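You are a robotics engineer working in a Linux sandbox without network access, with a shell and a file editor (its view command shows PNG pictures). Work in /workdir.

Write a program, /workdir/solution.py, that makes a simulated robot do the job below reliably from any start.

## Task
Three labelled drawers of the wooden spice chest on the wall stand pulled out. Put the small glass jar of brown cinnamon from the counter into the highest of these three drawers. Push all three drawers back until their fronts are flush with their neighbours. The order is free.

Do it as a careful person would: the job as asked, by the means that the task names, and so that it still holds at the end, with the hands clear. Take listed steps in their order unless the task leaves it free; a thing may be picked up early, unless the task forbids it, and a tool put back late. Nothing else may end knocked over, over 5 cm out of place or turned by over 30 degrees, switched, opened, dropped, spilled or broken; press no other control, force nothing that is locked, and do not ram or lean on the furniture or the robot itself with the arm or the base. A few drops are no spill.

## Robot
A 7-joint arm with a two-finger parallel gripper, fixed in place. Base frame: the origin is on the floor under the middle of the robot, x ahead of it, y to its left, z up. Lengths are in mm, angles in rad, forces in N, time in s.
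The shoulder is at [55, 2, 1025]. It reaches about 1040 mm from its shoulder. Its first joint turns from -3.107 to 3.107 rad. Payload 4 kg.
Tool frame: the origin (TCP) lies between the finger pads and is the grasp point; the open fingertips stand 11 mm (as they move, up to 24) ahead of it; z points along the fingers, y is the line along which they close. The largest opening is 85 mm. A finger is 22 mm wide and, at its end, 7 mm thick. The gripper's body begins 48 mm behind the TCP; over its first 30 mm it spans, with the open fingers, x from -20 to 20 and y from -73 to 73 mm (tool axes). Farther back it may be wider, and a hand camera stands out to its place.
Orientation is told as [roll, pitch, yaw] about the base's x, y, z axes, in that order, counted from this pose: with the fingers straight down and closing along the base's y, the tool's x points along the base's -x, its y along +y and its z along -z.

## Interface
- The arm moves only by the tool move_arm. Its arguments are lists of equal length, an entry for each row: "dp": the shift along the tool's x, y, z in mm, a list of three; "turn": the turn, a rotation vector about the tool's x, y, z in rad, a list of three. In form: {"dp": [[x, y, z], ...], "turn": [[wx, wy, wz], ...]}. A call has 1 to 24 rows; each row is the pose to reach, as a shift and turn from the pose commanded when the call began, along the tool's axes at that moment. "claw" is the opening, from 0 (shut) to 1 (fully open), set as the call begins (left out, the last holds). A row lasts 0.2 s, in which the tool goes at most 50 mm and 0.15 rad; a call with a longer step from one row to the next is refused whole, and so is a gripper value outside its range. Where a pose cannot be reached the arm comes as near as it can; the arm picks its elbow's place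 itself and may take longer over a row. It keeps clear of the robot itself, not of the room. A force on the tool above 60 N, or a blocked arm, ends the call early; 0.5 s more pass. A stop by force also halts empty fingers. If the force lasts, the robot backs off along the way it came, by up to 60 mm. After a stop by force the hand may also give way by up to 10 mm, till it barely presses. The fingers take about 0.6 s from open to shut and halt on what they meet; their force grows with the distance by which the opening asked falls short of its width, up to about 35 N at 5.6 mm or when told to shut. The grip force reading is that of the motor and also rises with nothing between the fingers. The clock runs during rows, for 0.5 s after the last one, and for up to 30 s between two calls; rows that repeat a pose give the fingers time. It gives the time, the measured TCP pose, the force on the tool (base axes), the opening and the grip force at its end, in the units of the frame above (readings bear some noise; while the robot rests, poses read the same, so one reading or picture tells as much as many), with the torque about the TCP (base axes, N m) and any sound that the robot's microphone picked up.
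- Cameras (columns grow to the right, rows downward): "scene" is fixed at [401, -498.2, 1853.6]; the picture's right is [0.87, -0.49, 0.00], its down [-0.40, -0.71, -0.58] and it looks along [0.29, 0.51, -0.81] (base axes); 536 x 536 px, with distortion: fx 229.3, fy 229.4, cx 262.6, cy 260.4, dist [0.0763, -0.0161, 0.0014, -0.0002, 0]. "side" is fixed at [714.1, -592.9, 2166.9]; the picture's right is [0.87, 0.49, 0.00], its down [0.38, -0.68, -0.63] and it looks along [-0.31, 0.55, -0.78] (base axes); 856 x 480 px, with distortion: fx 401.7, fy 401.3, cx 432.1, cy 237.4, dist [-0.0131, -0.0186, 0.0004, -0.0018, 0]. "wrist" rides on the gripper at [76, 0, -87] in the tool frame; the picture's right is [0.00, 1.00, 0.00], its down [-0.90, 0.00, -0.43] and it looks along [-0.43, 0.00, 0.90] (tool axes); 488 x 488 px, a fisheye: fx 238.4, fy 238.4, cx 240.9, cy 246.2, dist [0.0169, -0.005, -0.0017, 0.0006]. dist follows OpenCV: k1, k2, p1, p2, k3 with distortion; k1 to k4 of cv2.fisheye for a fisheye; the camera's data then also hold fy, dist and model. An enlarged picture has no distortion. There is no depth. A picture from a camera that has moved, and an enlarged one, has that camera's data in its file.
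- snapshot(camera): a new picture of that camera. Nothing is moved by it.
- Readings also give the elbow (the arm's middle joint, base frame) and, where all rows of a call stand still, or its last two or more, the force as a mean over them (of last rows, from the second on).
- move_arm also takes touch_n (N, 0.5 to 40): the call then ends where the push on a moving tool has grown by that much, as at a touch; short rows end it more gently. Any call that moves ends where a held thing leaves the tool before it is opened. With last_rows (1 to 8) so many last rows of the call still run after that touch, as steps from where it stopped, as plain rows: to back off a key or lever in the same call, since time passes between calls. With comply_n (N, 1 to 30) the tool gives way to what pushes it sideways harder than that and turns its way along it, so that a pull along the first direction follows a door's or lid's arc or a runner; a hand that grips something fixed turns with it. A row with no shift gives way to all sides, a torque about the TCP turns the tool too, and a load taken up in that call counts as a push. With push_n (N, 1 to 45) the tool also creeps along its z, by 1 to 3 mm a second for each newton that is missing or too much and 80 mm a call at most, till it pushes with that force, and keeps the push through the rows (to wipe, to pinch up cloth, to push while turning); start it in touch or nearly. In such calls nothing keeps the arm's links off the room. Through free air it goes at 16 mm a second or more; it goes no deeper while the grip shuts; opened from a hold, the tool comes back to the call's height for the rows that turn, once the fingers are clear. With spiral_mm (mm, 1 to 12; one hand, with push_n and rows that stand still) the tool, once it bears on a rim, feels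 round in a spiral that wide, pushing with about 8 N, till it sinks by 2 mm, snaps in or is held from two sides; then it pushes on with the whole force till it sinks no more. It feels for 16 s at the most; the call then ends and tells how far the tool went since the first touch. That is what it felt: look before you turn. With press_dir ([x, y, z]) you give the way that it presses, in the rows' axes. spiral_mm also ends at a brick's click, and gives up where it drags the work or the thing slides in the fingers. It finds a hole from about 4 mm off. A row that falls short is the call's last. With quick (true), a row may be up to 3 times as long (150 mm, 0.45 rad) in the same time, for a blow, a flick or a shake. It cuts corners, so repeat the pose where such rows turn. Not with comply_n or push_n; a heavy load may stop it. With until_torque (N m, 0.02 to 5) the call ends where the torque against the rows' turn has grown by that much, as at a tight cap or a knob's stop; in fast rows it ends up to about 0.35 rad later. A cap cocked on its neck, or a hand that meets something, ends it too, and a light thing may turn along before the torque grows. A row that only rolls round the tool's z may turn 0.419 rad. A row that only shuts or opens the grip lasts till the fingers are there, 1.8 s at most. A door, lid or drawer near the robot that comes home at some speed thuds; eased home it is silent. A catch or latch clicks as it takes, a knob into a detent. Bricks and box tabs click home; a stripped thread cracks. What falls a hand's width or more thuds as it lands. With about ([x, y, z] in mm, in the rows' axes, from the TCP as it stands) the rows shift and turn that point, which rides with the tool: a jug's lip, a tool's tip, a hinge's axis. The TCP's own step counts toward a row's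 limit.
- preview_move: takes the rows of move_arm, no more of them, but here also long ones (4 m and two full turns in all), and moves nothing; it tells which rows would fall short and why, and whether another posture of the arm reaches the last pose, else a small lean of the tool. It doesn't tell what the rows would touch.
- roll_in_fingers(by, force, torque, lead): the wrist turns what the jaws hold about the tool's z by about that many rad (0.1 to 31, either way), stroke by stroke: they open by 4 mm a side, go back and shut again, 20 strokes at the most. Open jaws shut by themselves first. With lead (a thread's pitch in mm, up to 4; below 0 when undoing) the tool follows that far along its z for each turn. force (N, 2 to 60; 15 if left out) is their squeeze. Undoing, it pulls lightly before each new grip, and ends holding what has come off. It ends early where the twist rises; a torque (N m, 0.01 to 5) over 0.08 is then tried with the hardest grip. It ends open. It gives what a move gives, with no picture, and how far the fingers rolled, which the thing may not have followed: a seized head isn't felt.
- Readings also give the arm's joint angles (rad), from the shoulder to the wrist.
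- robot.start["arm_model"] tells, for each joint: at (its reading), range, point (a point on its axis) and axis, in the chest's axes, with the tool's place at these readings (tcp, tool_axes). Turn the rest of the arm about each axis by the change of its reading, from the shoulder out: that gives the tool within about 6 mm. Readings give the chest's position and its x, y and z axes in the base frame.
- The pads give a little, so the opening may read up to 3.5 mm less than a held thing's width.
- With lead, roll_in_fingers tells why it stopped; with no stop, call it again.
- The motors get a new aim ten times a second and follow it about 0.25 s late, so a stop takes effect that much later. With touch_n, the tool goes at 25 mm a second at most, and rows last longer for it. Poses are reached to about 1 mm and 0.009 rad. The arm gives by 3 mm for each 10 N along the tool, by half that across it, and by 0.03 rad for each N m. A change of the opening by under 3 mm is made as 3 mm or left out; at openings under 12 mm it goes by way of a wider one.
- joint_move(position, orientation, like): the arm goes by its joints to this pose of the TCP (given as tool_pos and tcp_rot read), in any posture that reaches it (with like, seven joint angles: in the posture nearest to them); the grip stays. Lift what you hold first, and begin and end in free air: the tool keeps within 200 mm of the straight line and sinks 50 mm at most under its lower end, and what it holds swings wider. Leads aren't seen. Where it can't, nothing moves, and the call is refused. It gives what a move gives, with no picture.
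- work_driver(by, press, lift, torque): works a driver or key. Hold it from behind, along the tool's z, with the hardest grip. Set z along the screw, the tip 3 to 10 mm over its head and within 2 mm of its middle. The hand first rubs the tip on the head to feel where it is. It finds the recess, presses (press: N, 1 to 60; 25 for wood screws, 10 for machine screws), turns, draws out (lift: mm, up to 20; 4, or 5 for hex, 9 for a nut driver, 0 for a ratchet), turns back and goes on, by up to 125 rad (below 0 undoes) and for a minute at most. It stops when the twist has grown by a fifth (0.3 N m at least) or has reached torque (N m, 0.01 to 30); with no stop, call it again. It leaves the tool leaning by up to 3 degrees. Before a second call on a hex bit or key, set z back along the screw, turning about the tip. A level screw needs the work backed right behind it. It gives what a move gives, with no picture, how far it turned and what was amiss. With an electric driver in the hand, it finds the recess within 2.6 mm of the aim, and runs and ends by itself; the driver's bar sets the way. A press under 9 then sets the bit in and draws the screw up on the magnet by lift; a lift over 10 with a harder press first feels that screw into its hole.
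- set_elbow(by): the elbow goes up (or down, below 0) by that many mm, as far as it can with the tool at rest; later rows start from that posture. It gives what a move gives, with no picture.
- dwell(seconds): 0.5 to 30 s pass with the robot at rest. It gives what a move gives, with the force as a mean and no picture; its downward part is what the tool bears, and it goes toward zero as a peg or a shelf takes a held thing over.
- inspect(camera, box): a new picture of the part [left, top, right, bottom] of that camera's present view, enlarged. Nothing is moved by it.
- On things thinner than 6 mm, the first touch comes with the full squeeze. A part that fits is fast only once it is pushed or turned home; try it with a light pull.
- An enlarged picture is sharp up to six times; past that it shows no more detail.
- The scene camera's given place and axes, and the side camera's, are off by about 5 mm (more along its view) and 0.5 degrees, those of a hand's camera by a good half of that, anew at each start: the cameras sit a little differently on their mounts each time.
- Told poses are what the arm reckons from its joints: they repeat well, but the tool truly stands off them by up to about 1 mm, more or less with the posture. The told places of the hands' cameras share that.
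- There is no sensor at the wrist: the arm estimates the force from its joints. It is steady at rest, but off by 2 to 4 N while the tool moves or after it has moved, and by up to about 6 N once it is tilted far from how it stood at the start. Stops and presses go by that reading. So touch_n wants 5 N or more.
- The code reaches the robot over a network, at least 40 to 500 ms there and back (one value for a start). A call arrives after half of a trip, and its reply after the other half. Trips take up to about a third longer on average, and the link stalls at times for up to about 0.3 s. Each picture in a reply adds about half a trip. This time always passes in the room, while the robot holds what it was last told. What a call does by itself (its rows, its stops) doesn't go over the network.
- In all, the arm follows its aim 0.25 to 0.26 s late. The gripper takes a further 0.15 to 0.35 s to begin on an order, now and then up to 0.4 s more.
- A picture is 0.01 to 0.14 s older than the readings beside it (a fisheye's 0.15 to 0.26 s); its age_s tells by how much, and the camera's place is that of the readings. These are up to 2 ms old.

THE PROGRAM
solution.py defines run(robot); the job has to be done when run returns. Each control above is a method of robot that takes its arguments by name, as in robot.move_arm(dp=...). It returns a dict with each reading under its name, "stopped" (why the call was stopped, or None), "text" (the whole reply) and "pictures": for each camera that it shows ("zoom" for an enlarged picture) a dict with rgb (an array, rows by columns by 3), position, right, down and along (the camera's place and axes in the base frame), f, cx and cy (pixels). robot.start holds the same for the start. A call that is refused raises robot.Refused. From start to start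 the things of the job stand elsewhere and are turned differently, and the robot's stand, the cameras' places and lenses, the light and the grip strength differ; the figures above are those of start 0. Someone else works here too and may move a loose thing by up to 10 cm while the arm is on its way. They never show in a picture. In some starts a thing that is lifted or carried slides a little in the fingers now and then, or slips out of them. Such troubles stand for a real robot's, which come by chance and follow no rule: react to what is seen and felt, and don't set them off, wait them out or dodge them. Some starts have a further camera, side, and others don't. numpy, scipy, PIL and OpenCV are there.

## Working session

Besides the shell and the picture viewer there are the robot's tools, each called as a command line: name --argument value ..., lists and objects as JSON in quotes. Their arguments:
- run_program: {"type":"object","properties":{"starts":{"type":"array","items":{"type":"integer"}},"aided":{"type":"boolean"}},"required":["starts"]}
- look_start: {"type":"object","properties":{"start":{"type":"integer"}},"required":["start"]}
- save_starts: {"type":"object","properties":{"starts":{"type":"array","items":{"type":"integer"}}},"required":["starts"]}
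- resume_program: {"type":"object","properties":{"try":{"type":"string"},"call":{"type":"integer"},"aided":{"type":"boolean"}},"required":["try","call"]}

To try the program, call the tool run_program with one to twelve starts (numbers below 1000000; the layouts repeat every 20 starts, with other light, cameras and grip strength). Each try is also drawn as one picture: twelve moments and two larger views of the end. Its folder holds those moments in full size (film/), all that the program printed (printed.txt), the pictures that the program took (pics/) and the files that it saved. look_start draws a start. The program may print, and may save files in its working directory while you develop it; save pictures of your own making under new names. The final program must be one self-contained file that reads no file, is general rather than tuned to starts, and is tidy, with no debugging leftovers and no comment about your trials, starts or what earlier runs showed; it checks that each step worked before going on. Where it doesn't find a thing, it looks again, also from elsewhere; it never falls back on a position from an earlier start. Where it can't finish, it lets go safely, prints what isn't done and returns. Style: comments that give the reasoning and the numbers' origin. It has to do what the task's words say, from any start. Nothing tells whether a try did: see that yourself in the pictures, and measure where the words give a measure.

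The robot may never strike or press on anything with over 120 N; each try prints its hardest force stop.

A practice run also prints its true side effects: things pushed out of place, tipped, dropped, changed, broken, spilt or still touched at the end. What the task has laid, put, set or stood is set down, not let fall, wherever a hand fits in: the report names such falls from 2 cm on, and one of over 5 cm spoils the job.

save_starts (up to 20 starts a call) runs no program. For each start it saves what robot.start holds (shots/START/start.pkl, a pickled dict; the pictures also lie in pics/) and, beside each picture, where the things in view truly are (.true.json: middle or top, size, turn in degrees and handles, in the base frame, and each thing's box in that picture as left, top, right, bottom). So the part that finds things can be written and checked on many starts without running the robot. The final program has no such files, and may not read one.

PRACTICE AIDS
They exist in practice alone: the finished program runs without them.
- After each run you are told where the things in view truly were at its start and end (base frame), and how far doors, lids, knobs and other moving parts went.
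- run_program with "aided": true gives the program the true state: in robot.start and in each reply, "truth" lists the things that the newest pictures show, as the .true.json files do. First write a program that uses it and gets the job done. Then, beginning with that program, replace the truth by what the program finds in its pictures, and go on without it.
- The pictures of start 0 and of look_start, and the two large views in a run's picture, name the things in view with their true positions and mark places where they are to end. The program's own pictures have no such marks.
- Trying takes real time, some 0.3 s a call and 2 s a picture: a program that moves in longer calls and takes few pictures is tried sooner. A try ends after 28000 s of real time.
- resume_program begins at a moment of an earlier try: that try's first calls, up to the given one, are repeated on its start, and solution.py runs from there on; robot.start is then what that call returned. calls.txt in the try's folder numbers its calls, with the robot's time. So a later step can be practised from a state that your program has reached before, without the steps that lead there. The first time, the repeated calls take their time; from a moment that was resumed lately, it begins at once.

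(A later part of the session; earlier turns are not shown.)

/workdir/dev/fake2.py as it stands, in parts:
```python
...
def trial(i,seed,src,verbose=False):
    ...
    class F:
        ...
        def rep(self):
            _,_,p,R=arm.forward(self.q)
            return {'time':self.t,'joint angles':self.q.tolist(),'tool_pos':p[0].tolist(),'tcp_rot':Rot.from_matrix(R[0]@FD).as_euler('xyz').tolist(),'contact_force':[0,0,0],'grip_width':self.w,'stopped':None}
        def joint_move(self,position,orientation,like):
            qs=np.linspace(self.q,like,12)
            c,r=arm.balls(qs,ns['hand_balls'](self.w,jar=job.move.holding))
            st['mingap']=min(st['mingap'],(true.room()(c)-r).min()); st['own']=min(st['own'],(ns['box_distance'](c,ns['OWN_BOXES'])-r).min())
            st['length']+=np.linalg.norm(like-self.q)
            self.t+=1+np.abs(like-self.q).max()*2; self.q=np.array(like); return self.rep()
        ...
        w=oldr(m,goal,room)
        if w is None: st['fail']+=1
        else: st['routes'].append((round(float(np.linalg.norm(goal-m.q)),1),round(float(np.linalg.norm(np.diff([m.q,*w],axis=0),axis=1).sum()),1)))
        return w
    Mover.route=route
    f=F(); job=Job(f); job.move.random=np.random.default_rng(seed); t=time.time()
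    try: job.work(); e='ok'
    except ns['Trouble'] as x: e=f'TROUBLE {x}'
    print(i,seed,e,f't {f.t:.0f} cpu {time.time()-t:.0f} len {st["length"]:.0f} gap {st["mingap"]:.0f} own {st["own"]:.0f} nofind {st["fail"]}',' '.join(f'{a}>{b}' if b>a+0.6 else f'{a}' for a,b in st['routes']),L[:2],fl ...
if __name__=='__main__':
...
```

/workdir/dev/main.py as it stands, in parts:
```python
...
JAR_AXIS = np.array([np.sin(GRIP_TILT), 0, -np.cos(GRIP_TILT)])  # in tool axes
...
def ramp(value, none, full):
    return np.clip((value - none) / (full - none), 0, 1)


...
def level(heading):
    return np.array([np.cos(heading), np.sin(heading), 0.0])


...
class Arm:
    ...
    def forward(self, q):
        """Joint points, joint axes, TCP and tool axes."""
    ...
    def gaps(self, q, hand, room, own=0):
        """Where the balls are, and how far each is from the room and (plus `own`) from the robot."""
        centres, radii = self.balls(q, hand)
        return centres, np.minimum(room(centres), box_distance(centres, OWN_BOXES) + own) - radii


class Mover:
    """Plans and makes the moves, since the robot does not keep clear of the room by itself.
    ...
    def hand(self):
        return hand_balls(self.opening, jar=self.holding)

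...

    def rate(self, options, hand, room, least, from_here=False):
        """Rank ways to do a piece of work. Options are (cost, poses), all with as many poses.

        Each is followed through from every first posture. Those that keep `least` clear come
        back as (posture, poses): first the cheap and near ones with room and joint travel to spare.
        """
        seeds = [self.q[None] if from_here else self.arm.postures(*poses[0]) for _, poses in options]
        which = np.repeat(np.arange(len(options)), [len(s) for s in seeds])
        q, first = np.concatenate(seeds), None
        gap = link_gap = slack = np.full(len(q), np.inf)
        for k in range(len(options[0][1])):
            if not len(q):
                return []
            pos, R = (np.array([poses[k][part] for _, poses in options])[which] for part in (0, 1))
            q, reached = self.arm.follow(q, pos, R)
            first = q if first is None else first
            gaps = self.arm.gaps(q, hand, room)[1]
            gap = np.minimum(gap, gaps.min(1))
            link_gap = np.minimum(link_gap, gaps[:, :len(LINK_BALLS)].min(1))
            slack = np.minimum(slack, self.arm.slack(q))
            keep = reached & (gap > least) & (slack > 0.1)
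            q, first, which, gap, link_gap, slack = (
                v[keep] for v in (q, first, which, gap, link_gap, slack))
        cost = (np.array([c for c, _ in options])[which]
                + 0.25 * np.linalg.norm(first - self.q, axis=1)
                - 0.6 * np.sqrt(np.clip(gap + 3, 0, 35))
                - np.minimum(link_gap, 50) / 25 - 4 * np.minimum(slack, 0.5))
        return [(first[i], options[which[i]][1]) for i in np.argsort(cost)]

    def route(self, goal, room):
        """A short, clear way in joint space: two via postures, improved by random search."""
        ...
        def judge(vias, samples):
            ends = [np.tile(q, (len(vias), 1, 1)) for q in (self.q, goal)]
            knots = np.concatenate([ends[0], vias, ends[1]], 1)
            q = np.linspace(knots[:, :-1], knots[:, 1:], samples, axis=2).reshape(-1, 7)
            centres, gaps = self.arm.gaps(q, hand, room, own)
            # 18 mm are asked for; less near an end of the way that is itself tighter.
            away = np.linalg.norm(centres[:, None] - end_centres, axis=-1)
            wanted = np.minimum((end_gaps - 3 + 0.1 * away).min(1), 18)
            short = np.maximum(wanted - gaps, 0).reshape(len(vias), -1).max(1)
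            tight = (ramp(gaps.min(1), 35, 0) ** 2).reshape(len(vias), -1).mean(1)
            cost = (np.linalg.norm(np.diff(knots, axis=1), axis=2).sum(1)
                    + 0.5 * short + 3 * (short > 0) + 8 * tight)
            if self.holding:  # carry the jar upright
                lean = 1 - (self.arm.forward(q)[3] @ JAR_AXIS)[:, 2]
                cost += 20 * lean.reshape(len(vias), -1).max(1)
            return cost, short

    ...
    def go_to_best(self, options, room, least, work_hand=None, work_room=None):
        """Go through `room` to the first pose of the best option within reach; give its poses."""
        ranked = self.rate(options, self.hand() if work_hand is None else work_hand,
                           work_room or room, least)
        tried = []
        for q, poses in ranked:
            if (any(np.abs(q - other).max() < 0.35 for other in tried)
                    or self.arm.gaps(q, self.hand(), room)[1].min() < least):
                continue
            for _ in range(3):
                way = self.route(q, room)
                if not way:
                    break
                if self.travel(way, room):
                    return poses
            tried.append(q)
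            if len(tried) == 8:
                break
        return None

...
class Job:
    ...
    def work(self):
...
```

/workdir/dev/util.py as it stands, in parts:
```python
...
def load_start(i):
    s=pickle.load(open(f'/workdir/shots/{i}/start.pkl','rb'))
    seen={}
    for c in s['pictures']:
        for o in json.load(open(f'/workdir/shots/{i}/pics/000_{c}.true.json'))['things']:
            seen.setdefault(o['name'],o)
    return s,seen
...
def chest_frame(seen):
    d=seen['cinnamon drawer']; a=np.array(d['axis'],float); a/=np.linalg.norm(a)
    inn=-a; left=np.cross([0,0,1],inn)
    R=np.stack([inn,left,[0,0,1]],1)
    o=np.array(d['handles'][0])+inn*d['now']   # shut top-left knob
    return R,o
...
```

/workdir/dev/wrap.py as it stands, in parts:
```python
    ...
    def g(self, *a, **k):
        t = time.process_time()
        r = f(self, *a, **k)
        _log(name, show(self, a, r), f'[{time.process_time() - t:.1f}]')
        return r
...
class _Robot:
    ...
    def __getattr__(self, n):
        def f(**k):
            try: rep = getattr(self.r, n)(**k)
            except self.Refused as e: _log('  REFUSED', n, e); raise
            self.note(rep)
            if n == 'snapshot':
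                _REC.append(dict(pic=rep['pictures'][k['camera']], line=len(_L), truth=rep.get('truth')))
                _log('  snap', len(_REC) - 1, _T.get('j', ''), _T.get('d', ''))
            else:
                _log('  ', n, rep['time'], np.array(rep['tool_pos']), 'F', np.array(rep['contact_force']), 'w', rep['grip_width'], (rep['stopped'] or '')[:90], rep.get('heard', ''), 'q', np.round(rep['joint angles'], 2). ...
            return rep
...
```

```bash
cd /workdir/dev && cat > t_r2.py <<'E'
import fake2, numpy as np
src=open('main.py').read()+'''
_old=Mover.route
def _route(self,goal,room):
    w=_old(self,goal,room)
    q=np.linspace(self.q,goal,20); cen,g=self.arm.gaps(q,self.hand(),room,15)
    print(self.q,goal,w is not None,g.min(1).round(),g.argmin(1)[g.min(1).argmin()], cen[g.min(1).argmin(),g.argmin(1)[g.min(1).argmin()]].round())
    return w
Mover.route=_route
'''
fake2.trial(2,1,src)
import util
s,seen=util.load_start(2); print(util.chest_frame(seen))
E
python3 t_r2.py
```

```text
[ 0.08  0.31  0.44  1.24 -0.13  1.62 -2.81] [-0.06 -0.79 -1.49  1.81  0.56  1.01 -1.55] True [ 86.  90.  75.  58.  45.  38.  33.  25.   6.  -6. -11. -14. -15. -34. -48. -47. -24.   8.  38.  50.] 10 [ -52.  145. 1423.]
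[-0.06 -0.79 -1.49  1.81  0.56  1.01 -1.55] [-1.35  0.82 -2.11  1.81  0.03  0.83  0.74] True [ 50.  37.   8. -23. -46. -59. -26.   2.  21.  21.  35.  42.  44.  49.  57.  69.  74.  67.  59.  50.] 9 [ -41.  169. 1380.]
[-1.35  0.82 -2.11  1.81  0.03  0.83  0.74] [ 0.24  0.47 -1.39  2.39 -0.99 -1.17  0.85] True [50. 52. 54. 56. 58. 59. 55. 50. 53. 48. 32. 16.  0. -4. -1.  4. 12. 20. 30. 34.] 33 [ 347.  485. 1135.]
[ 0.28  0.61 -1.27  2.19 -0.9  -1.11  0.99] [-0.62  0.68 -2.07  1.95 -1.71 -0.91  2.05] True [34. 37. 42. 46. 46. 41. 38. 36. 33. 30. 28. 23. 20. 17. 17. 20. 25. 30. 36. 42.] 38 [ 453.  381. 1135.]
[-0.43  0.67 -1.86  1.82 -1.67 -0.87  2.09] [-2.    0.43 -2.15  1.58 -2.58 -1.5   2.58] True [62. 65. 66. 68. 69. 70. 71. 66. 73. 74. 75. 76. 77. 77. 78. 79. 80. 81. 82. 82.] 38 [ 463.  416. 1185.]
[-2.    0.43 -2.15  1.58 -2.58 -1.5   2.58] [-1.68  0.55 -1.7   1.79 -1.99 -0.88  2.21] True [82. 82. 82. 81. 81. 80. 80. 80. 79. 79. 79. 78. 78. 77. 77. 76. 76. 76. 75. 75.] 0 [  44.  -74. 1152.]
[-1.71  0.51 -1.68  1.79 -2.04 -0.84  2.26] [-2.45 -0.52  1.48  0.9  -1.57 -1.44  2.34] True [ 37.  33.  42.  65.  89.  91.  93.  73.  54.  37.  23.  16.   4. -17. -47. -88. -87. -67. -16.  11.] 10 [  -4.  109. 1540.]
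[-2.22 -0.56  1.55  0.59 -1.66 -1.78  2.53] [-2.64 -0.52  1.28  1.72 -1.43 -1.61  1.56] True [13. 11.  9.  6.  3. -0. -3. -6. -6. -4. -0.  4.  6.  8. 12. 18. 25. 30. 36. 41.] 38 [ 242.  566. 1359.]
[-2.58 -0.64  1.44  1.55 -1.29 -1.48  1.7 ] [ 1.09 -0.62 -0.08  2.14 -2.59 -0.63  2.47] False [ 61.  63.  40.  -2. -37. -57. -60. -50. -65. -44. -11.  26.  61.  67.  67.  67.  67.  67.  67.  67.] 4 [ -45.  162. 1293.]
[-2.58 -0.64  1.44  1.55 -1.29 -1.48  1.7 ] [ 0.48 -0.68 -0.21  2.13 -0.35  0.57  0.24] False [ 61.  63.  48.  12. -27. -55. -62. -55. -68. -55. -67. -42. -12.  20.  48.  63.  63.  63.  62.  62.] 8 [ -54.  165. 1385.]
[-2.58 -0.64  1.44  1.55 -1.29 -1.48  1.7 ] [ 0.19 -0.72 -0.25  2.13 -0.71  0.7   0.61] False [ 61.  64.  51.  17. -17. -43. -59. -62. -52. -70. -55. -64. -39. -16.  10.  37.  60.  59.  59.  58.] 8 [ -52.  167. 1381.]
[-2.58 -0.64  1.44  1.55 -1.29 -1.48  1.7 ] [ 1.74 -0.63  0.09  2.14 -2.11 -1.    1.97] False [ 61.  65.  33.  -7. -37. -50. -48. -61. -31.  12.  54.  67.  67.  67.  67.  67.  67.  67.  67.  67.] 4 [ -53.  156. 1292.]
[-2.58 -0.64  1.44  1.55 -1.29 -1.48  1.7 ] [ 0.78 -0.65 -0.15  2.13  0.12  0.54 -0.24] False [ 61.  63.  44.   4. -30. -48. -61. -69. -56. -64. -42.  -9.  25.  56.  66.  66.  66.  66.  65.  65.] 8 [ -54.  169. 1386.]
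[-2.58 -0.64  1.44  1.55 -1.29 -1.48  1.7 ] [ 2.36 -0.69  0.22  2.15 -1.9  -1.46  1.74] False [ 61.  67.  28. -12. -45. -38. -69. -32.  19.  65.  65.  64.  64.  64.  63.  63.  63.  62.  62.  62.] 4 [ -50.  164. 1289.]
[-2.58 -0.64  1.44  1.55 -1.29 -1.48  1.7 ] [ 0.25 -0.47  0.2   2.09 -0.97  1.01  1.33] False [ 61.  64.  53.  16. -19. -51. -61. -48. -53. -57. -56. -55. -34.  -8.  19.  46.  66.  76.  79.  79.] 9 [ -43.  173. 1399.]
[-2.58 -0.64  1.44  1.55 -1.29 -1.48  1.7 ] [ 1.1  -0.62 -0.08  2.14  0.55  0.63 -0.67] False [ 61.  63.  40.  -2. -37. -57. -60. -50. -65. -44. -11.  26.  61.  67.  67.  67.  67.  67.  67.  67.] 4 [ -45.  161. 1293.]
2 1 TROUBLE found no way to look at the chest t 125 cpu 13 len 24 gap 11 own 4 nofind 8 2.8>3.7 3.2>5.4 2.9 1.8 2.0 1.1 3.6>4.6 1.6 []
(array([[ 0.71, -0.71,  0.  ],
       [ 0.71,  0.71,  0.  ],
       [-0.  ,  0.  ,  1.  ]]), array([ 336.85,  655.85, 1296.  ]))
```

```bash
cd /workdir/dev && python3 - <<'E'
s=open('main.py').read()
s=s.replace('''        """Rank ways to do a piece of work. Options are (cost, poses), all with as many poses.

        Each is followed through from every first posture. Those that keep `least` clear come
        back as (posture, poses): first the cheap and near ones with room and joint travel to spare.
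        """''','''        """Rate ways to do a piece of work. Options are (cost, poses), all with as many poses.

        Each is followed through from every first posture. Those that keep `least` clear come
        back as (cost, posture, poses); room and joint travel to spare lower the cost.
        """''')
s=s.replace('''        cost = (np.array([c for c, _ in options])[which]
                + 0.25 * np.linalg.norm(first - self.q, axis=1)
                - 0.6 * np.sqrt(np.clip(gap + 3, 0, 35))
                - np.minimum(link_gap, 50) / 25 - 4 * np.minimum(slack, 0.5))
        return [(first[i], options[which[i]][1]) for i in np.argsort(cost)]
''','''        spare = (0.6 * np.sqrt(np.clip(gap + 3, 0, 35)) + np.minimum(link_gap, 50) / 25
                 + 4 * np.minimum(slack, 0.5))
        return [(options[i][0] - gain, posture, options[i][1])
                for i, gain, posture in zip(which, spare, first)]
''')
old=s[s.index("        ranked = self.rate(options, self.hand() if work_hand"):s.index("            for _ in range(3):\n                way = self.route(q, room)")]
s=s.replace(old,'''        rated = self.rate(options, self.hand() if work_hand is None else work_hand,
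                          work_room or room, least)
        if not rated:
            return None
        # Postures that are near, with little in the direct way to them, go first.
        costs, goals, works = zip(*rated)
        direct = np.linspace(self.q, goals, 14)
        gaps = np.array([self.arm.gaps(q, self.hand(), room)[1].min(1) for q in direct])
        costs += np.linalg.norm(direct[-1] - self.q, axis=1) * (0.25 + ramp(gaps, 0, -40).mean(0))
        tried = []
        for i in np.argsort(costs):
            q, poses = goals[i], works[i]
            if gaps[-1, i] < least or any(np.abs(q - other).max() < 0.45 for other in tried):
                continue
''')
s=s.replace("if len(tried) == 8:","if len(tried) == 15:")
open('main.py','w').write(s)
E
export OMP_NUM_THREADS=1 OPENBLAS_NUM_THREADS=1; time python3 fake2.py 'range(20)' '[0,1,3]' > f3.txt; sort -n f3.txt | cut -c1-170
```

```text
0 0 ok t 112 cpu 4 len 20 gap 13 own 4 nofind 0 2.9>3.6 2.7 1.8 1.6 2.6 1.5 2.1>3.0 1.6 1.4 []
0 1 ok t 115 cpu 4 len 20 gap 12 own 3 nofind 0 2.9>3.8 4.3 2.3 1.2 2.0 1.1 1.8 1.6 1.4 []
0 3 ok t 127 cpu 5 len 25 gap 12 own 3 nofind 0 2.9>3.6 4.3 1.8 0.9 2.9 1.1 2.1 4.5 2.9 []
1 0 ok t 125 cpu 4 len 24 gap 12 own 1 nofind 0 2.9 1.9 3.0 1.5 2.0 1.2 4.4>5.4 1.2 4.2 []
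1 1 ok t 127 cpu 3 len 24 gap 12 own 1 nofind 0 2.9 1.9 3.0 1.5 2.0 1.2 4.3>6.0 1.2 4.2 []
1 3 ok t 114 cpu 3 len 20 gap 12 own -1 nofind 0 2.8 2.1 2.9 1.4 2.0 1.1 3.3 1.9 1.8 []
2 0 ok t 122 cpu 5 len 23 gap 13 own 5 nofind 0 3.1 2.0 4.1 2.8 2.0 1.1 2.8 1.6 3.1 []
2 1 ok t 122 cpu 4 len 23 gap 12 own 3 nofind 0 2.9 2.2 4.1 2.8 2.0 1.0 2.8 1.6 3.1 []
2 3 ok t 123 cpu 5 len 23 gap 13 own 4 nofind 0 3.0 2.0 4.1 2.8 2.0 1.3 2.4 1.6 3.0 []
3 0 ok t 109 cpu 2 len 18 gap 12 own 5 nofind 0 2.7 2.0 2.6 0.8 1.6 1.1 1.9 1.3 2.7 []
3 1 ok t 113 cpu 3 len 19 gap 12 own 12 nofind 0 2.3 3.7 2.6 0.8 1.6 1.0 2.1 1.3 2.8 []
3 3 ok t 111 cpu 3 len 19 gap 12 own 10 nofind 0 2.3 3.7 2.7 0.8 1.6 1.0 2.0 1.3 2.8 []
4 0 ok t 123 cpu 5 len 24 gap 12 own 3 nofind 0 3.4 2.5 2.1 0.7 1.4 1.8 4.4>5.2 1.5 4.5 []
4 1 ok t 126 cpu 5 len 24 gap 12 own 4 nofind 0 3.5 2.4 2.1 0.7 1.4 1.9 4.5>5.5 1.5 4.5 []
4 3 ok t 121 cpu 4 len 20 gap 12 own 6 nofind 0 4.7 1.3 2.9 0.9 1.4 1.2 1.7 1.5 3.8 []
5 0 ok t 107 cpu 2 len 17 gap 12 own 5 nofind 0 2.9 1.8 2.6 0.8 1.6 1.0 1.8 1.3 2.5 []
5 1 ok t 109 cpu 3 len 18 gap 12 own 12 nofind 0 3.0 1.8 2.7 0.8 1.6 1.2 1.8 1.3 2.7 []
5 3 ok t 109 cpu 3 len 18 gap 12 own 3 nofind 0 2.9 1.9 2.7 0.8 1.6 1.2 1.7 1.3 2.7 []
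6 0 ok t 118 cpu 4 len 20 gap 12 own 3 nofind 0 2.9>3.6 4.3 2.3 1.2 2.0 0.8 1.7 1.6 1.4 []
6 1 ok t 108 cpu 4 len 18 gap 13 own 3 nofind 0 2.9>3.6 2.6 1.8 1.6 2.6 0.8 1.5 1.6 1.4 []
6 3 ok t 116 cpu 4 len 19 gap 13 own 3 nofind 0 2.9>3.6 4.2 2.3 1.1 2.1 0.8 1.6 1.6 1.4 []
7 0 ok t 121 cpu 4 len 23 gap 13 own 19 nofind 0 3.3 3.1 4.6 1.8 2.0 1.0 1.8 2.6 2.5 []
7 1 ok t 122 cpu 4 len 23 gap 13 own 19 nofind 0 3.3 3.2 4.6 1.7 2.0 0.9 1.9 2.6 2.5 []
7 3 ok t 124 cpu 4 len 23 gap 13 own 11 nofind 0 3.2 3.2 4.6 1.8 2.0 0.9 2.0 2.5 2.5 []
8 0 ok t 115 cpu 4 len 21 gap 12 own 5 nofind 0 2.3>3.1 0.8 2.5 1.0 2.1 1.3 4.2 1.2 3.9 []
8 1 ok t 111 cpu 3 len 21 gap 12 own 7 nofind 0 2.3>3.0 0.7 2.6 1.1 2.1 1.1 2.2>3.2 5.5 0.9 []
8 3 ok t 112 cpu 4 len 20 gap 12 own 6 nofind 0 2.3>3.0 0.6 2.1 1.0 2.0 1.0 4.3>5.0 1.2 3.8 []
9 0 ok t 121 cpu 5 len 22 gap 13 own 3 nofind 0 2.4 4.3 2.1 2.1 1.8 1.0 1.7 2.2 3.3 []
9 1 ok t 120 cpu 5 len 22 gap 13 own 3 nofind 0 2.4 4.5 2.2 2.0 1.9 1.1 1.7 2.2 3.3 []
9 3 ok t 126 cpu 6 len 25 gap 12 own 3 nofind 0 2.4>3.1 4.6 2.2 2.0 1.9 1.0 2.6 3.4>4.2 3.3 []
10 0 ok t 112 cpu 4 len 19 gap 13 own 3 nofind 0 2.4 4.3 1.8 0.9 2.2 0.7 2.0 1.7 1.5 []
10 1 ok t 112 cpu 4 len 19 gap 12 own 3 nofind 0 2.4 4.4 1.7 0.9 2.2 0.8 2.0 1.7 1.5 []
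10 3 ok t 115 cpu 4 len 19 gap 12 own 3 nofind 0 2.5 4.4 1.7 0.9 2.2 0.8 2.1 1.7 1.5 []
11 0 ok t 109 cpu 3 len 19 gap 13 own 3 nofind 0 3.9 2.9 1.7 0.6 2.1 1.3 2.0 0.9 2.7 []
11 1 ok t 108 cpu 3 len 18 gap 6 own 4 nofind 0 3.9 2.9 1.7 0.6 2.1 1.3 1.9 0.9 2.7 []
11 3 ok t 107 cpu 3 len 19 gap 7 own 4 nofind 0 4.1 3.1 1.7 0.6 2.1 1.3 1.9 0.9 2.7 []
12 0 ok t 114 cpu 3 len 21 gap 11 own 6 nofind 0 2.6 2.3 4.5 1.3 1.9 0.9 2.3 2.0>2.7 1.6 []
12 1 ok t 109 cpu 3 len 19 gap 11 own 22 nofind 0 2.2 1.5 4.5 1.3 1.9 1.0 2.1 2.0 1.6 []
12 3 ok t 116 cpu 3 len 21 gap 11 own 22 nofind 0 2.7 2.5 4.5 1.3 1.9 0.8 2.4 2.1 2.0 []
13 0 ok t 107 cpu 3 len 19 gap 12 own 4 nofind 0 2.5 2.5 1.7 1.5 2.5 1.0 2.2 3.1 1.9 []
13 1 ok t 109 cpu 4 len 19 gap 13 own 5 nofind 0 2.5 2.6 1.7 1.5 2.5 1.0 2.2 3.1 1.9 []
13 3 ok t 109 cpu 4 len 19 gap 13 own 4 nofind 0 2.5 2.6 1.7 1.6 2.5 0.9 2.1 3.1 1.9 []
14 0 ok t 123 cpu 5 len 25 gap 12 own 3 nofind 0 2.7 3.3 2.6 1.5 1.6 0.9 3.6>4.4 3.7>4.4 3.0 []
14 1 ok t 122 cpu 5 len 25 gap 12 own 3 nofind 0 2.7 3.3 2.6 1.5 1.6 1.0 3.7>4.8 3.7 3.0 []
14 3 ok t 126 cpu 5 len 25 gap 12 own 3 nofind 0 2.6 3.6 2.2 1.5 1.6 1.0 3.6>4.7 3.7>4.5 3.0 []
15 0 ok t 114 cpu 4 len 19 gap 13 own 3 nofind 0 2.5 4.3 1.8 0.9 2.2 0.5 2.3 1.7 1.5 []
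15 1 ok t 115 cpu 4 len 19 gap 13 own 3 nofind 0 2.5 4.3 1.8 1.3 2.0 0.7 2.1 1.7 1.5 []
15 3 ok t 116 cpu 5 len 19 gap 13 own 3 nofind 0 2.3 4.3 1.8 1.3 2.0 0.8 2.0 1.7 1.5 []
16 0 ok t 127 cpu 4 len 24 gap 12 own 11 nofind 0 3.2 3.2 1.9 1.3 2.5 0.9 4.3>5.6 1.4 3.7 []
16 1 ok t 119 cpu 4 len 22 gap 12 own 11 nofind 0 2.7 2.6 1.9 1.2 2.6 1.0 4.0>4.9 1.4 3.6 []
16 3 ok t 116 cpu 4 len 22 gap 12 own 7 nofind 0 2.5 2.3 1.9 1.3 2.5 0.9 4.2>4.9 1.4 3.7 []
17 0 ok t 119 cpu 5 len 21 gap 12 own 9 nofind 0 4.3 3.7 1.8 0.7 1.4 0.6 2.0 3.5 2.6 []
17 1 ok t 115 cpu 5 len 21 gap 12 own 10 nofind 0 3.9 3.7 1.8 0.7 1.4 0.6 1.9 3.5 2.6 []
17 3 ok t 110 cpu 4 len 19 gap 12 own 7 nofind 0 3.1 2.8 1.8 0.7 1.4 0.5 1.9 3.5 2.6 []
18 0 ok t 125 cpu 4 len 24 gap 12 own 8 nofind 0 3.1 3.1 1.9 1.3 2.5 1.0 4.0>5.3 1.4 3.7 []
18 1 ok t 131 cpu 5 len 26 gap 12 own 12 nofind 0 3.5 3.5 1.9 1.2 2.6 1.4 4.4>5.2 1.7 4.5 []
18 3 ok t 123 cpu 4 len 23 gap 12 own 8 nofind 0 2.5 2.3 1.9 1.3 2.5 1.1 3.9>5.3 1.4 3.7 []
19 0 ok t 113 cpu 4 len 21 gap 12 own 5 nofind 0 2.1 4.2 2.2 0.6 1.8 1.1 2.4 3.4 2.0 ['short [-0.05 -0.    0.04  1.59  0.    1.55 -3.06]']
19 1 ok t 115 cpu 3 len 20 gap 12 own 6 nofind 0 2.3 3.7 2.2 0.6 1.8 1.1 2.3 3.4 2.0 ['short [-0.05 -0.    0.04  1.59  0.    1.55 -3.06]']
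19 3 ok t 111 cpu 3 len 20 gap 12 own 4 nofind 0 2.1 4.2 2.2 0.6 1.8 1.0 2.0 3.4 2.0 ['short [-0.05 -0.    0.04  1.59  0.    1.55 -3.06]']
real	2m0.932s
user	3m51.072s
sys	0m6.044s
```

```bash
cd /workdir/dev && python3 - <<'E'
s=open('fake2.py').read()
s=s.replace("            st['length']+=","            if job.move.holding: st['lean']=max(st.get('lean',0),np.degrees(np.arccos(np.clip((arm.forward(qs)[3]@ns['JAR_AXIS'])[:,2].min(),-1,1))))\n            st['length']+=")
s=s.replace("""nofind {st["fail"]}'""","""nofind {st["fail"]} lean {st.get("lean",0):.0f}'""")
open('fake2.py','w').write(s)
E
export OMP_NUM_THREADS=1 OPENBLAS_NUM_THREADS=1; python3 fake2.py '[1,2,4,8,14,16,18]' '[0,1]' | sort -n | cut -c1-170; sed -i 's/(0.25 + ramp(gaps, 0, -40).mean(0))/(0.4 + 0.6 * ramp(gaps, 0, -40).mean(0))/' main.py;  python3 fake2.py '[1,2,4,8,14,16,18]' '[0,1]' | sort -n | cut -c1-170
```

```text
1 0 ok t 125 cpu 4 len 24 gap 12 own 1 nofind 0 lean 36 2.9 1.9 3.0 1.5 2.0 1.2 4.4>5.4 1.2 4.2 []
1 1 ok t 127 cpu 3 len 24 gap 12 own 1 nofind 0 lean 30 2.9 1.9 3.0 1.5 2.0 1.2 4.3>6.0 1.2 4.2 []
2 0 ok t 122 cpu 5 len 23 gap 13 own 5 nofind 0 lean 10 3.1 2.0 4.1 2.8 2.0 1.1 2.8 1.6 3.1 []
2 1 ok t 122 cpu 4 len 23 gap 12 own 3 nofind 0 lean 12 2.9 2.2 4.1 2.8 2.0 1.0 2.8 1.6 3.1 []
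4 0 ok t 123 cpu 5 len 24 gap 12 own 3 nofind 0 lean 32 3.4 2.5 2.1 0.7 1.4 1.8 4.4>5.2 1.5 4.5 []
4 1 ok t 126 cpu 5 len 24 gap 12 own 4 nofind 0 lean 61 3.5 2.4 2.1 0.7 1.4 1.9 4.5>5.5 1.5 4.5 []
8 0 ok t 115 cpu 4 len 21 gap 12 own 5 nofind 0 lean 26 2.3>3.1 0.8 2.5 1.0 2.1 1.3 4.2 1.2 3.9 []
8 1 ok t 111 cpu 4 len 21 gap 12 own 7 nofind 0 lean 7 2.3>3.0 0.7 2.6 1.1 2.1 1.1 2.2>3.2 5.5 0.9 []
14 0 ok t 123 cpu 6 len 25 gap 12 own 3 nofind 0 lean 24 2.7 3.3 2.6 1.5 1.6 0.9 3.6>4.4 3.7>4.4 3.0 []
14 1 ok t 122 cpu 6 len 25 gap 12 own 3 nofind 0 lean 23 2.7 3.3 2.6 1.5 1.6 1.0 3.7>4.8 3.7 3.0 []
16 0 ok t 127 cpu 4 len 24 gap 12 own 11 nofind 0 lean 24 3.2 3.2 1.9 1.3 2.5 0.9 4.3>5.6 1.4 3.7 []
16 1 ok t 119 cpu 4 len 22 gap 12 own 11 nofind 0 lean 22 2.7 2.6 1.9 1.2 2.6 1.0 4.0>4.9 1.4 3.6 []
18 0 ok t 125 cpu 4 len 24 gap 12 own 8 nofind 0 lean 23 3.1 3.1 1.9 1.3 2.5 1.0 4.0>5.3 1.4 3.7 []
18 1 ok t 131 cpu 5 len 26 gap 12 own 12 nofind 0 lean 10 3.5 3.5 1.9 1.2 2.6 1.4 4.4>5.2 1.7 4.5 []
1 0 ok t 120 cpu 4 len 21 gap 12 own 1 nofind 0 lean 36 2.9 1.9 3.0 1.5 2.0 1.2 4.4>5.4 1.2 1.5 []
1 1 ok t 122 cpu 3 len 22 gap 12 own 1 nofind 0 lean 30 2.9 1.9 3.0 1.5 2.0 1.2 4.3>6.0 1.2 1.5 []
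2 0 ok t 124 cpu 5 len 22 gap 13 own 10 nofind 1 lean 10 2.7>3.7 2.7>4.5 2.8 1.2 2.0 1.1 2.7 1.7 1.6 []
2 1 ok t 127 cpu 5 len 23 gap 12 own 4 nofind 0 lean 20 2.8>3.7 3.2>5.4 2.9 1.8 2.0 1.1 2.1 1.6>2.5 1.6 []
4 0 ok t 123 cpu 5 len 24 gap 12 own 3 nofind 0 lean 32 3.4 2.5 2.1 0.7 1.4 1.8 4.4>5.2 1.5 4.5 []
4 1 ok t 126 cpu 5 len 24 gap 12 own 4 nofind 0 lean 61 3.5 2.4 2.1 0.7 1.4 1.9 4.5>5.5 1.5 4.5 []
8 0 ok t 106 cpu 3 len 18 gap 12 own 5 nofind 0 lean 10 2.3>3.1 0.8 2.5 0.8 2.0 1.2 2.0 1.6 2.8 []
8 1 ok t 105 cpu 3 len 17 gap 12 own 7 nofind 0 lean 11 2.3>3.0 0.7 2.6 0.8 2.0 1.1 2.0 1.6 2.8 []
14 0 ok t 110 cpu 4 len 20 gap 11 own 3 nofind 0 lean 20 2.7 2.1 1.7 1.4 1.4 0.8 2.6 3.7>4.5 1.9 []
14 1 ok t 110 cpu 4 len 19 gap 11 own 3 nofind 0 lean 20 2.5 1.4 1.7 1.4 1.4 0.8 2.5 3.7>4.7 1.9 []
16 0 ok t 105 cpu 4 len 16 gap 12 own 11 nofind 0 lean 11 3.2 1.4 1.5 0.7 1.7 1.0 1.8 1.4 2.2 []
16 1 ok t 110 cpu 4 len 18 gap 12 own 14 nofind 0 lean 11 2.6 2.3 1.9 0.8 1.6 0.6 3.4 1.4 2.2 []
18 0 ok t 115 cpu 4 len 19 gap 13 own 8 nofind 0 lean 10 3.1 3.1 1.9 0.8 1.6 0.7 3.0 1.4 2.2 []
18 1 ok t 113 cpu 4 len 17 gap 13 own 13 nofind 0 lean 10 2.5 2.3 1.9 0.8 1.6 0.6 2.9 1.4 2.2 []
```

```bash
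cd /workdir/dev && python3 - <<'E'
s=open('main.py').read()
s=s.replace('''    def rate(self, options''','''    def lean(self, q):
        """0 in postures that keep a held jar upright, 1 where it would lie level."""
        return 1 - (self.arm.forward(q)[3] @ JAR_AXIS)[:, 2] if self.holding else np.zeros(len(q))

    def rate(self, options''')
s=s.replace('''                    + 0.5 * short + 3 * (short > 0) + 8 * tight)
            if self.holding:  # carry the jar upright
                lean = 1 - (self.arm.forward(q)[3] @ JAR_AXIS)[:, 2]
                cost += 20 * lean.reshape(len(vias), -1).max(1)
            return cost, short''','''                    + 0.5 * short + 3 * (short > 0) + 8 * tight
                    + 20 * self.lean(q).reshape(len(vias), -1).max(1))
            return cost, short''')
s=s.replace('''        costs += np.linalg.norm(direct[-1] - self.q, axis=1) * (0.4 + 0.6 * ramp(gaps, 0, -40).mean(0))
''','''        costs += (np.linalg.norm(direct[-1] - self.q, axis=1) * (0.4 + 0.6 * ramp(gaps, 0, -40).mean(0))
                  + 5 * np.max([self.lean(q) for q in direct], 0))
''')
open('main.py','w').write(s)
s=open('wrap.py').read()
s=s.replace("np.round(rep['joint angles'], 2).tolist())","np.round(rep['joint angles'], 2).tolist(), ('OFF', np.round(k['like'], 2).tolist()) if 'like' in k and np.abs(np.array(k['like']) - rep['joint angles']).max() > 0.2 else '')")
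open('wrap.py','w').write(s)
E
export OMP_NUM_THREADS=1 OPENBLAS_NUM_THREADS=1; python3 fake2.py 'range(20)' '[0,1]' | sort -n | cut -c1-170; cd ..; cat dev/main.py dev/wrap.py > solution.py
```

```text
0 0 ok t 112 cpu 5 len 19 gap 13 own 4 nofind 0 lean 11 2.9>3.6 2.7 1.4 0.9 2.6 1.5 2.1 2.0 1.6 []
0 1 ok t 110 cpu 4 len 18 gap 12 own 3 nofind 0 lean 10 2.8 2.4 1.4 0.9 2.6 1.1 1.7 2.2 1.6 []
1 0 ok t 117 cpu 3 len 20 gap 12 own 1 nofind 0 lean 7 2.9 1.9 3.0 1.5 2.0 1.2 3.2>4.0 1.2 2.0 []
1 1 ok t 116 cpu 3 len 20 gap 12 own 1 nofind 0 lean 7 2.9 1.9 3.0 1.5 2.0 1.2 3.2 1.2 2.0 []
2 0 ok t 124 cpu 5 len 22 gap 13 own 10 nofind 1 lean 10 2.7>3.7 2.7>4.5 2.8 1.2 2.0 1.1 2.7 1.7 1.6 []
2 1 ok t 127 cpu 5 len 23 gap 12 own 4 nofind 0 lean 20 2.8>3.7 3.2>5.4 2.9 1.8 2.0 1.1 2.1 1.6>2.5 1.6 []
3 0 ok t 106 cpu 3 len 16 gap 12 own 5 nofind 0 lean 4 2.7 1.2 1.9 0.8 1.6 1.1 1.9 1.3 2.4 []
3 1 ok t 109 cpu 3 len 18 gap 12 own 12 nofind 0 lean 8 2.3 3.1 2.0 0.8 1.6 1.0 2.1 1.3 2.4 []
4 0 ok t 122 cpu 5 len 22 gap 12 own 3 nofind 0 lean 10 3.4 2.5 2.1 0.7 1.4 1.8 2.6>3.5 1.5>2.2 3.7 []
4 1 ok t 123 cpu 5 len 21 gap 12 own 4 nofind 0 lean 7 3.5 2.4 2.1 0.7 1.4 1.9 2.4>3.1 1.5 3.7 []
5 0 ok t 107 cpu 3 len 17 gap 12 own 5 nofind 0 lean 4 2.9 1.8 2.6 0.8 1.6 1.0 1.8 1.3 2.8 []
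5 1 ok t 109 cpu 3 len 17 gap 12 own 12 nofind 0 lean 4 3.0 1.8 2.7 0.8 1.6 1.2 1.8 1.3 2.4 []
6 0 ok t 110 cpu 4 len 18 gap 12 own 3 nofind 0 lean 10 2.9>3.6 2.7 1.4 0.9 2.6 0.9 1.6 2.0 1.6 []
6 1 ok t 108 cpu 4 len 17 gap 13 own 3 nofind 0 lean 10 2.9>3.6 2.6 1.4 0.9 2.6 0.8 1.5 1.6 1.4 []
7 0 ok t 120 cpu 4 len 22 gap 13 own 9 nofind 0 lean 10 3.3 1.1 3.9 1.2 2.3 1.0 1.8 4.1 2.5 []
7 1 ok t 120 cpu 4 len 22 gap 13 own 9 nofind 0 lean 10 3.3 1.1 3.9 1.2 2.3 0.9 1.9 4.2 2.5 []
8 0 ok t 106 cpu 3 len 18 gap 12 own 5 nofind 0 lean 10 2.3>3.1 0.8 2.5 0.8 2.0 1.2 2.0 1.6 2.8 []
8 1 ok t 105 cpu 3 len 17 gap 12 own 7 nofind 0 lean 11 2.3>3.0 0.7 2.6 0.8 2.0 1.1 2.0 1.6 2.8 []
9 0 ok t 111 cpu 4 len 18 gap 13 own 3 nofind 0 lean 12 2.4 2.4 1.7 1.1 1.4 1.0 1.7 2.2 3.3 []
9 1 ok t 107 cpu 4 len 18 gap 13 own 3 nofind 0 lean 11 2.4 2.3 1.7 1.1 1.4 1.1 1.7 2.2 3.3 []
10 0 ok t 108 cpu 4 len 18 gap 13 own 3 nofind 0 lean 10 2.4 2.3 1.5 1.6 2.0 0.9 2.0 1.7 2.0 []
10 1 ok t 108 cpu 4 len 18 gap 12 own 3 nofind 0 lean 10 2.4 2.3 1.5 1.7 2.0 0.9 2.0 1.7 1.9 []
11 0 ok t 111 cpu 5 len 17 gap 13 own 6 nofind 0 lean 10 3.4 2.4 1.5 0.6 2.1 1.3 2.0 0.9 1.2 []
11 1 ok t 109 cpu 4 len 16 gap 6 own 5 nofind 0 lean 10 3.4 2.4 1.5 0.6 2.1 1.3 1.9 0.9 1.2 []
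12 0 ok t 111 cpu 3 len 20 gap 12 own 16 nofind 0 lean 10 2.6 1.6 3.9 2.0 1.9 0.9 2.8 2.1>2.9 1.6 []
12 1 ok t 110 cpu 4 len 19 gap 12 own 10 nofind 0 lean 10 2.2 1.2 3.7 2.5 1.9 1.0 2.6 2.1 1.6 []
13 0 ok t 107 cpu 3 len 19 gap 12 own 4 nofind 0 lean 11 2.5 2.5 1.7 1.5 2.5 1.0 2.2 3.1 1.9 []
13 1 ok t 109 cpu 4 len 19 gap 13 own 5 nofind 0 lean 10 2.5 2.6 1.7 1.5 2.5 1.0 2.2 3.1 1.9 []
14 0 ok t 108 cpu 4 len 20 gap 12 own 3 nofind 0 lean 10 2.7 2.1 1.7 1.4 1.4 0.8 2.7 3.5>4.2 1.9 []
14 1 ok t 108 cpu 4 len 19 gap 12 own 3 nofind 0 lean 10 2.5 1.4 1.7 1.4 1.4 0.8 2.7 3.5>4.8 1.9 []
15 0 ok t 107 cpu 4 len 18 gap 13 own 3 nofind 0 lean 10 2.5 2.3 1.5 1.6 2.0 1.1 2.4>3.1 1.7 1.4 []
15 1 ok t 105 cpu 4 len 16 gap 13 own 3 nofind 0 lean 10 2.5 2.3 1.5 1.3 1.3 0.9 2.0 1.7 1.4 []
16 0 ok t 105 cpu 4 len 16 gap 12 own 11 nofind 0 lean 11 3.2 1.4 1.5 0.7 1.7 1.0 1.8 1.4 2.2 []
16 1 ok t 111 cpu 4 len 18 gap 12 own 13 nofind 0 lean 7 2.6 2.3 1.9 0.8 1.6 0.6 3.3 1.4 2.4 []
17 0 ok t 115 cpu 5 len 19 gap 12 own 3 nofind 0 lean 10 3.2>4.0 2.1 1.8 1.7 2.2 0.5 1.8 1.9 2.1 []
17 1 ok t 114 cpu 5 len 19 gap 13 own 3 nofind 0 lean 11 2.9>3.6 1.7 1.8 1.6 2.2 0.5 1.7 1.7 2.8 []
18 0 ok t 115 cpu 4 len 19 gap 13 own 8 nofind 0 lean 10 3.1 3.1 1.9 0.8 1.6 0.7 3.0 1.4 2.2 []
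18 1 ok t 113 cpu 4 len 17 gap 13 own 13 nofind 0 lean 10 2.5 2.3 1.9 0.8 1.6 0.6 2.9 1.4 2.2 []
19 0 ok t 105 cpu 4 len 18 gap 12 own 5 nofind 0 lean 10 2.1 2.1 1.7 1.0 1.4 1.0 2.7 3.4 2.0 ['short [-0.05 -0.    0.04  1.59  0.    1.55 -3.06]']
19 1 ok t 106 cpu 4 len 17 gap 12 own 6 nofind 0 lean 10 2.3 1.6 1.7 1.0 1.4 1.0 2.4 3.4 2.0 ['short [-0.05 -0.    0.04  1.59  0.    1.55 -3.06]']
```

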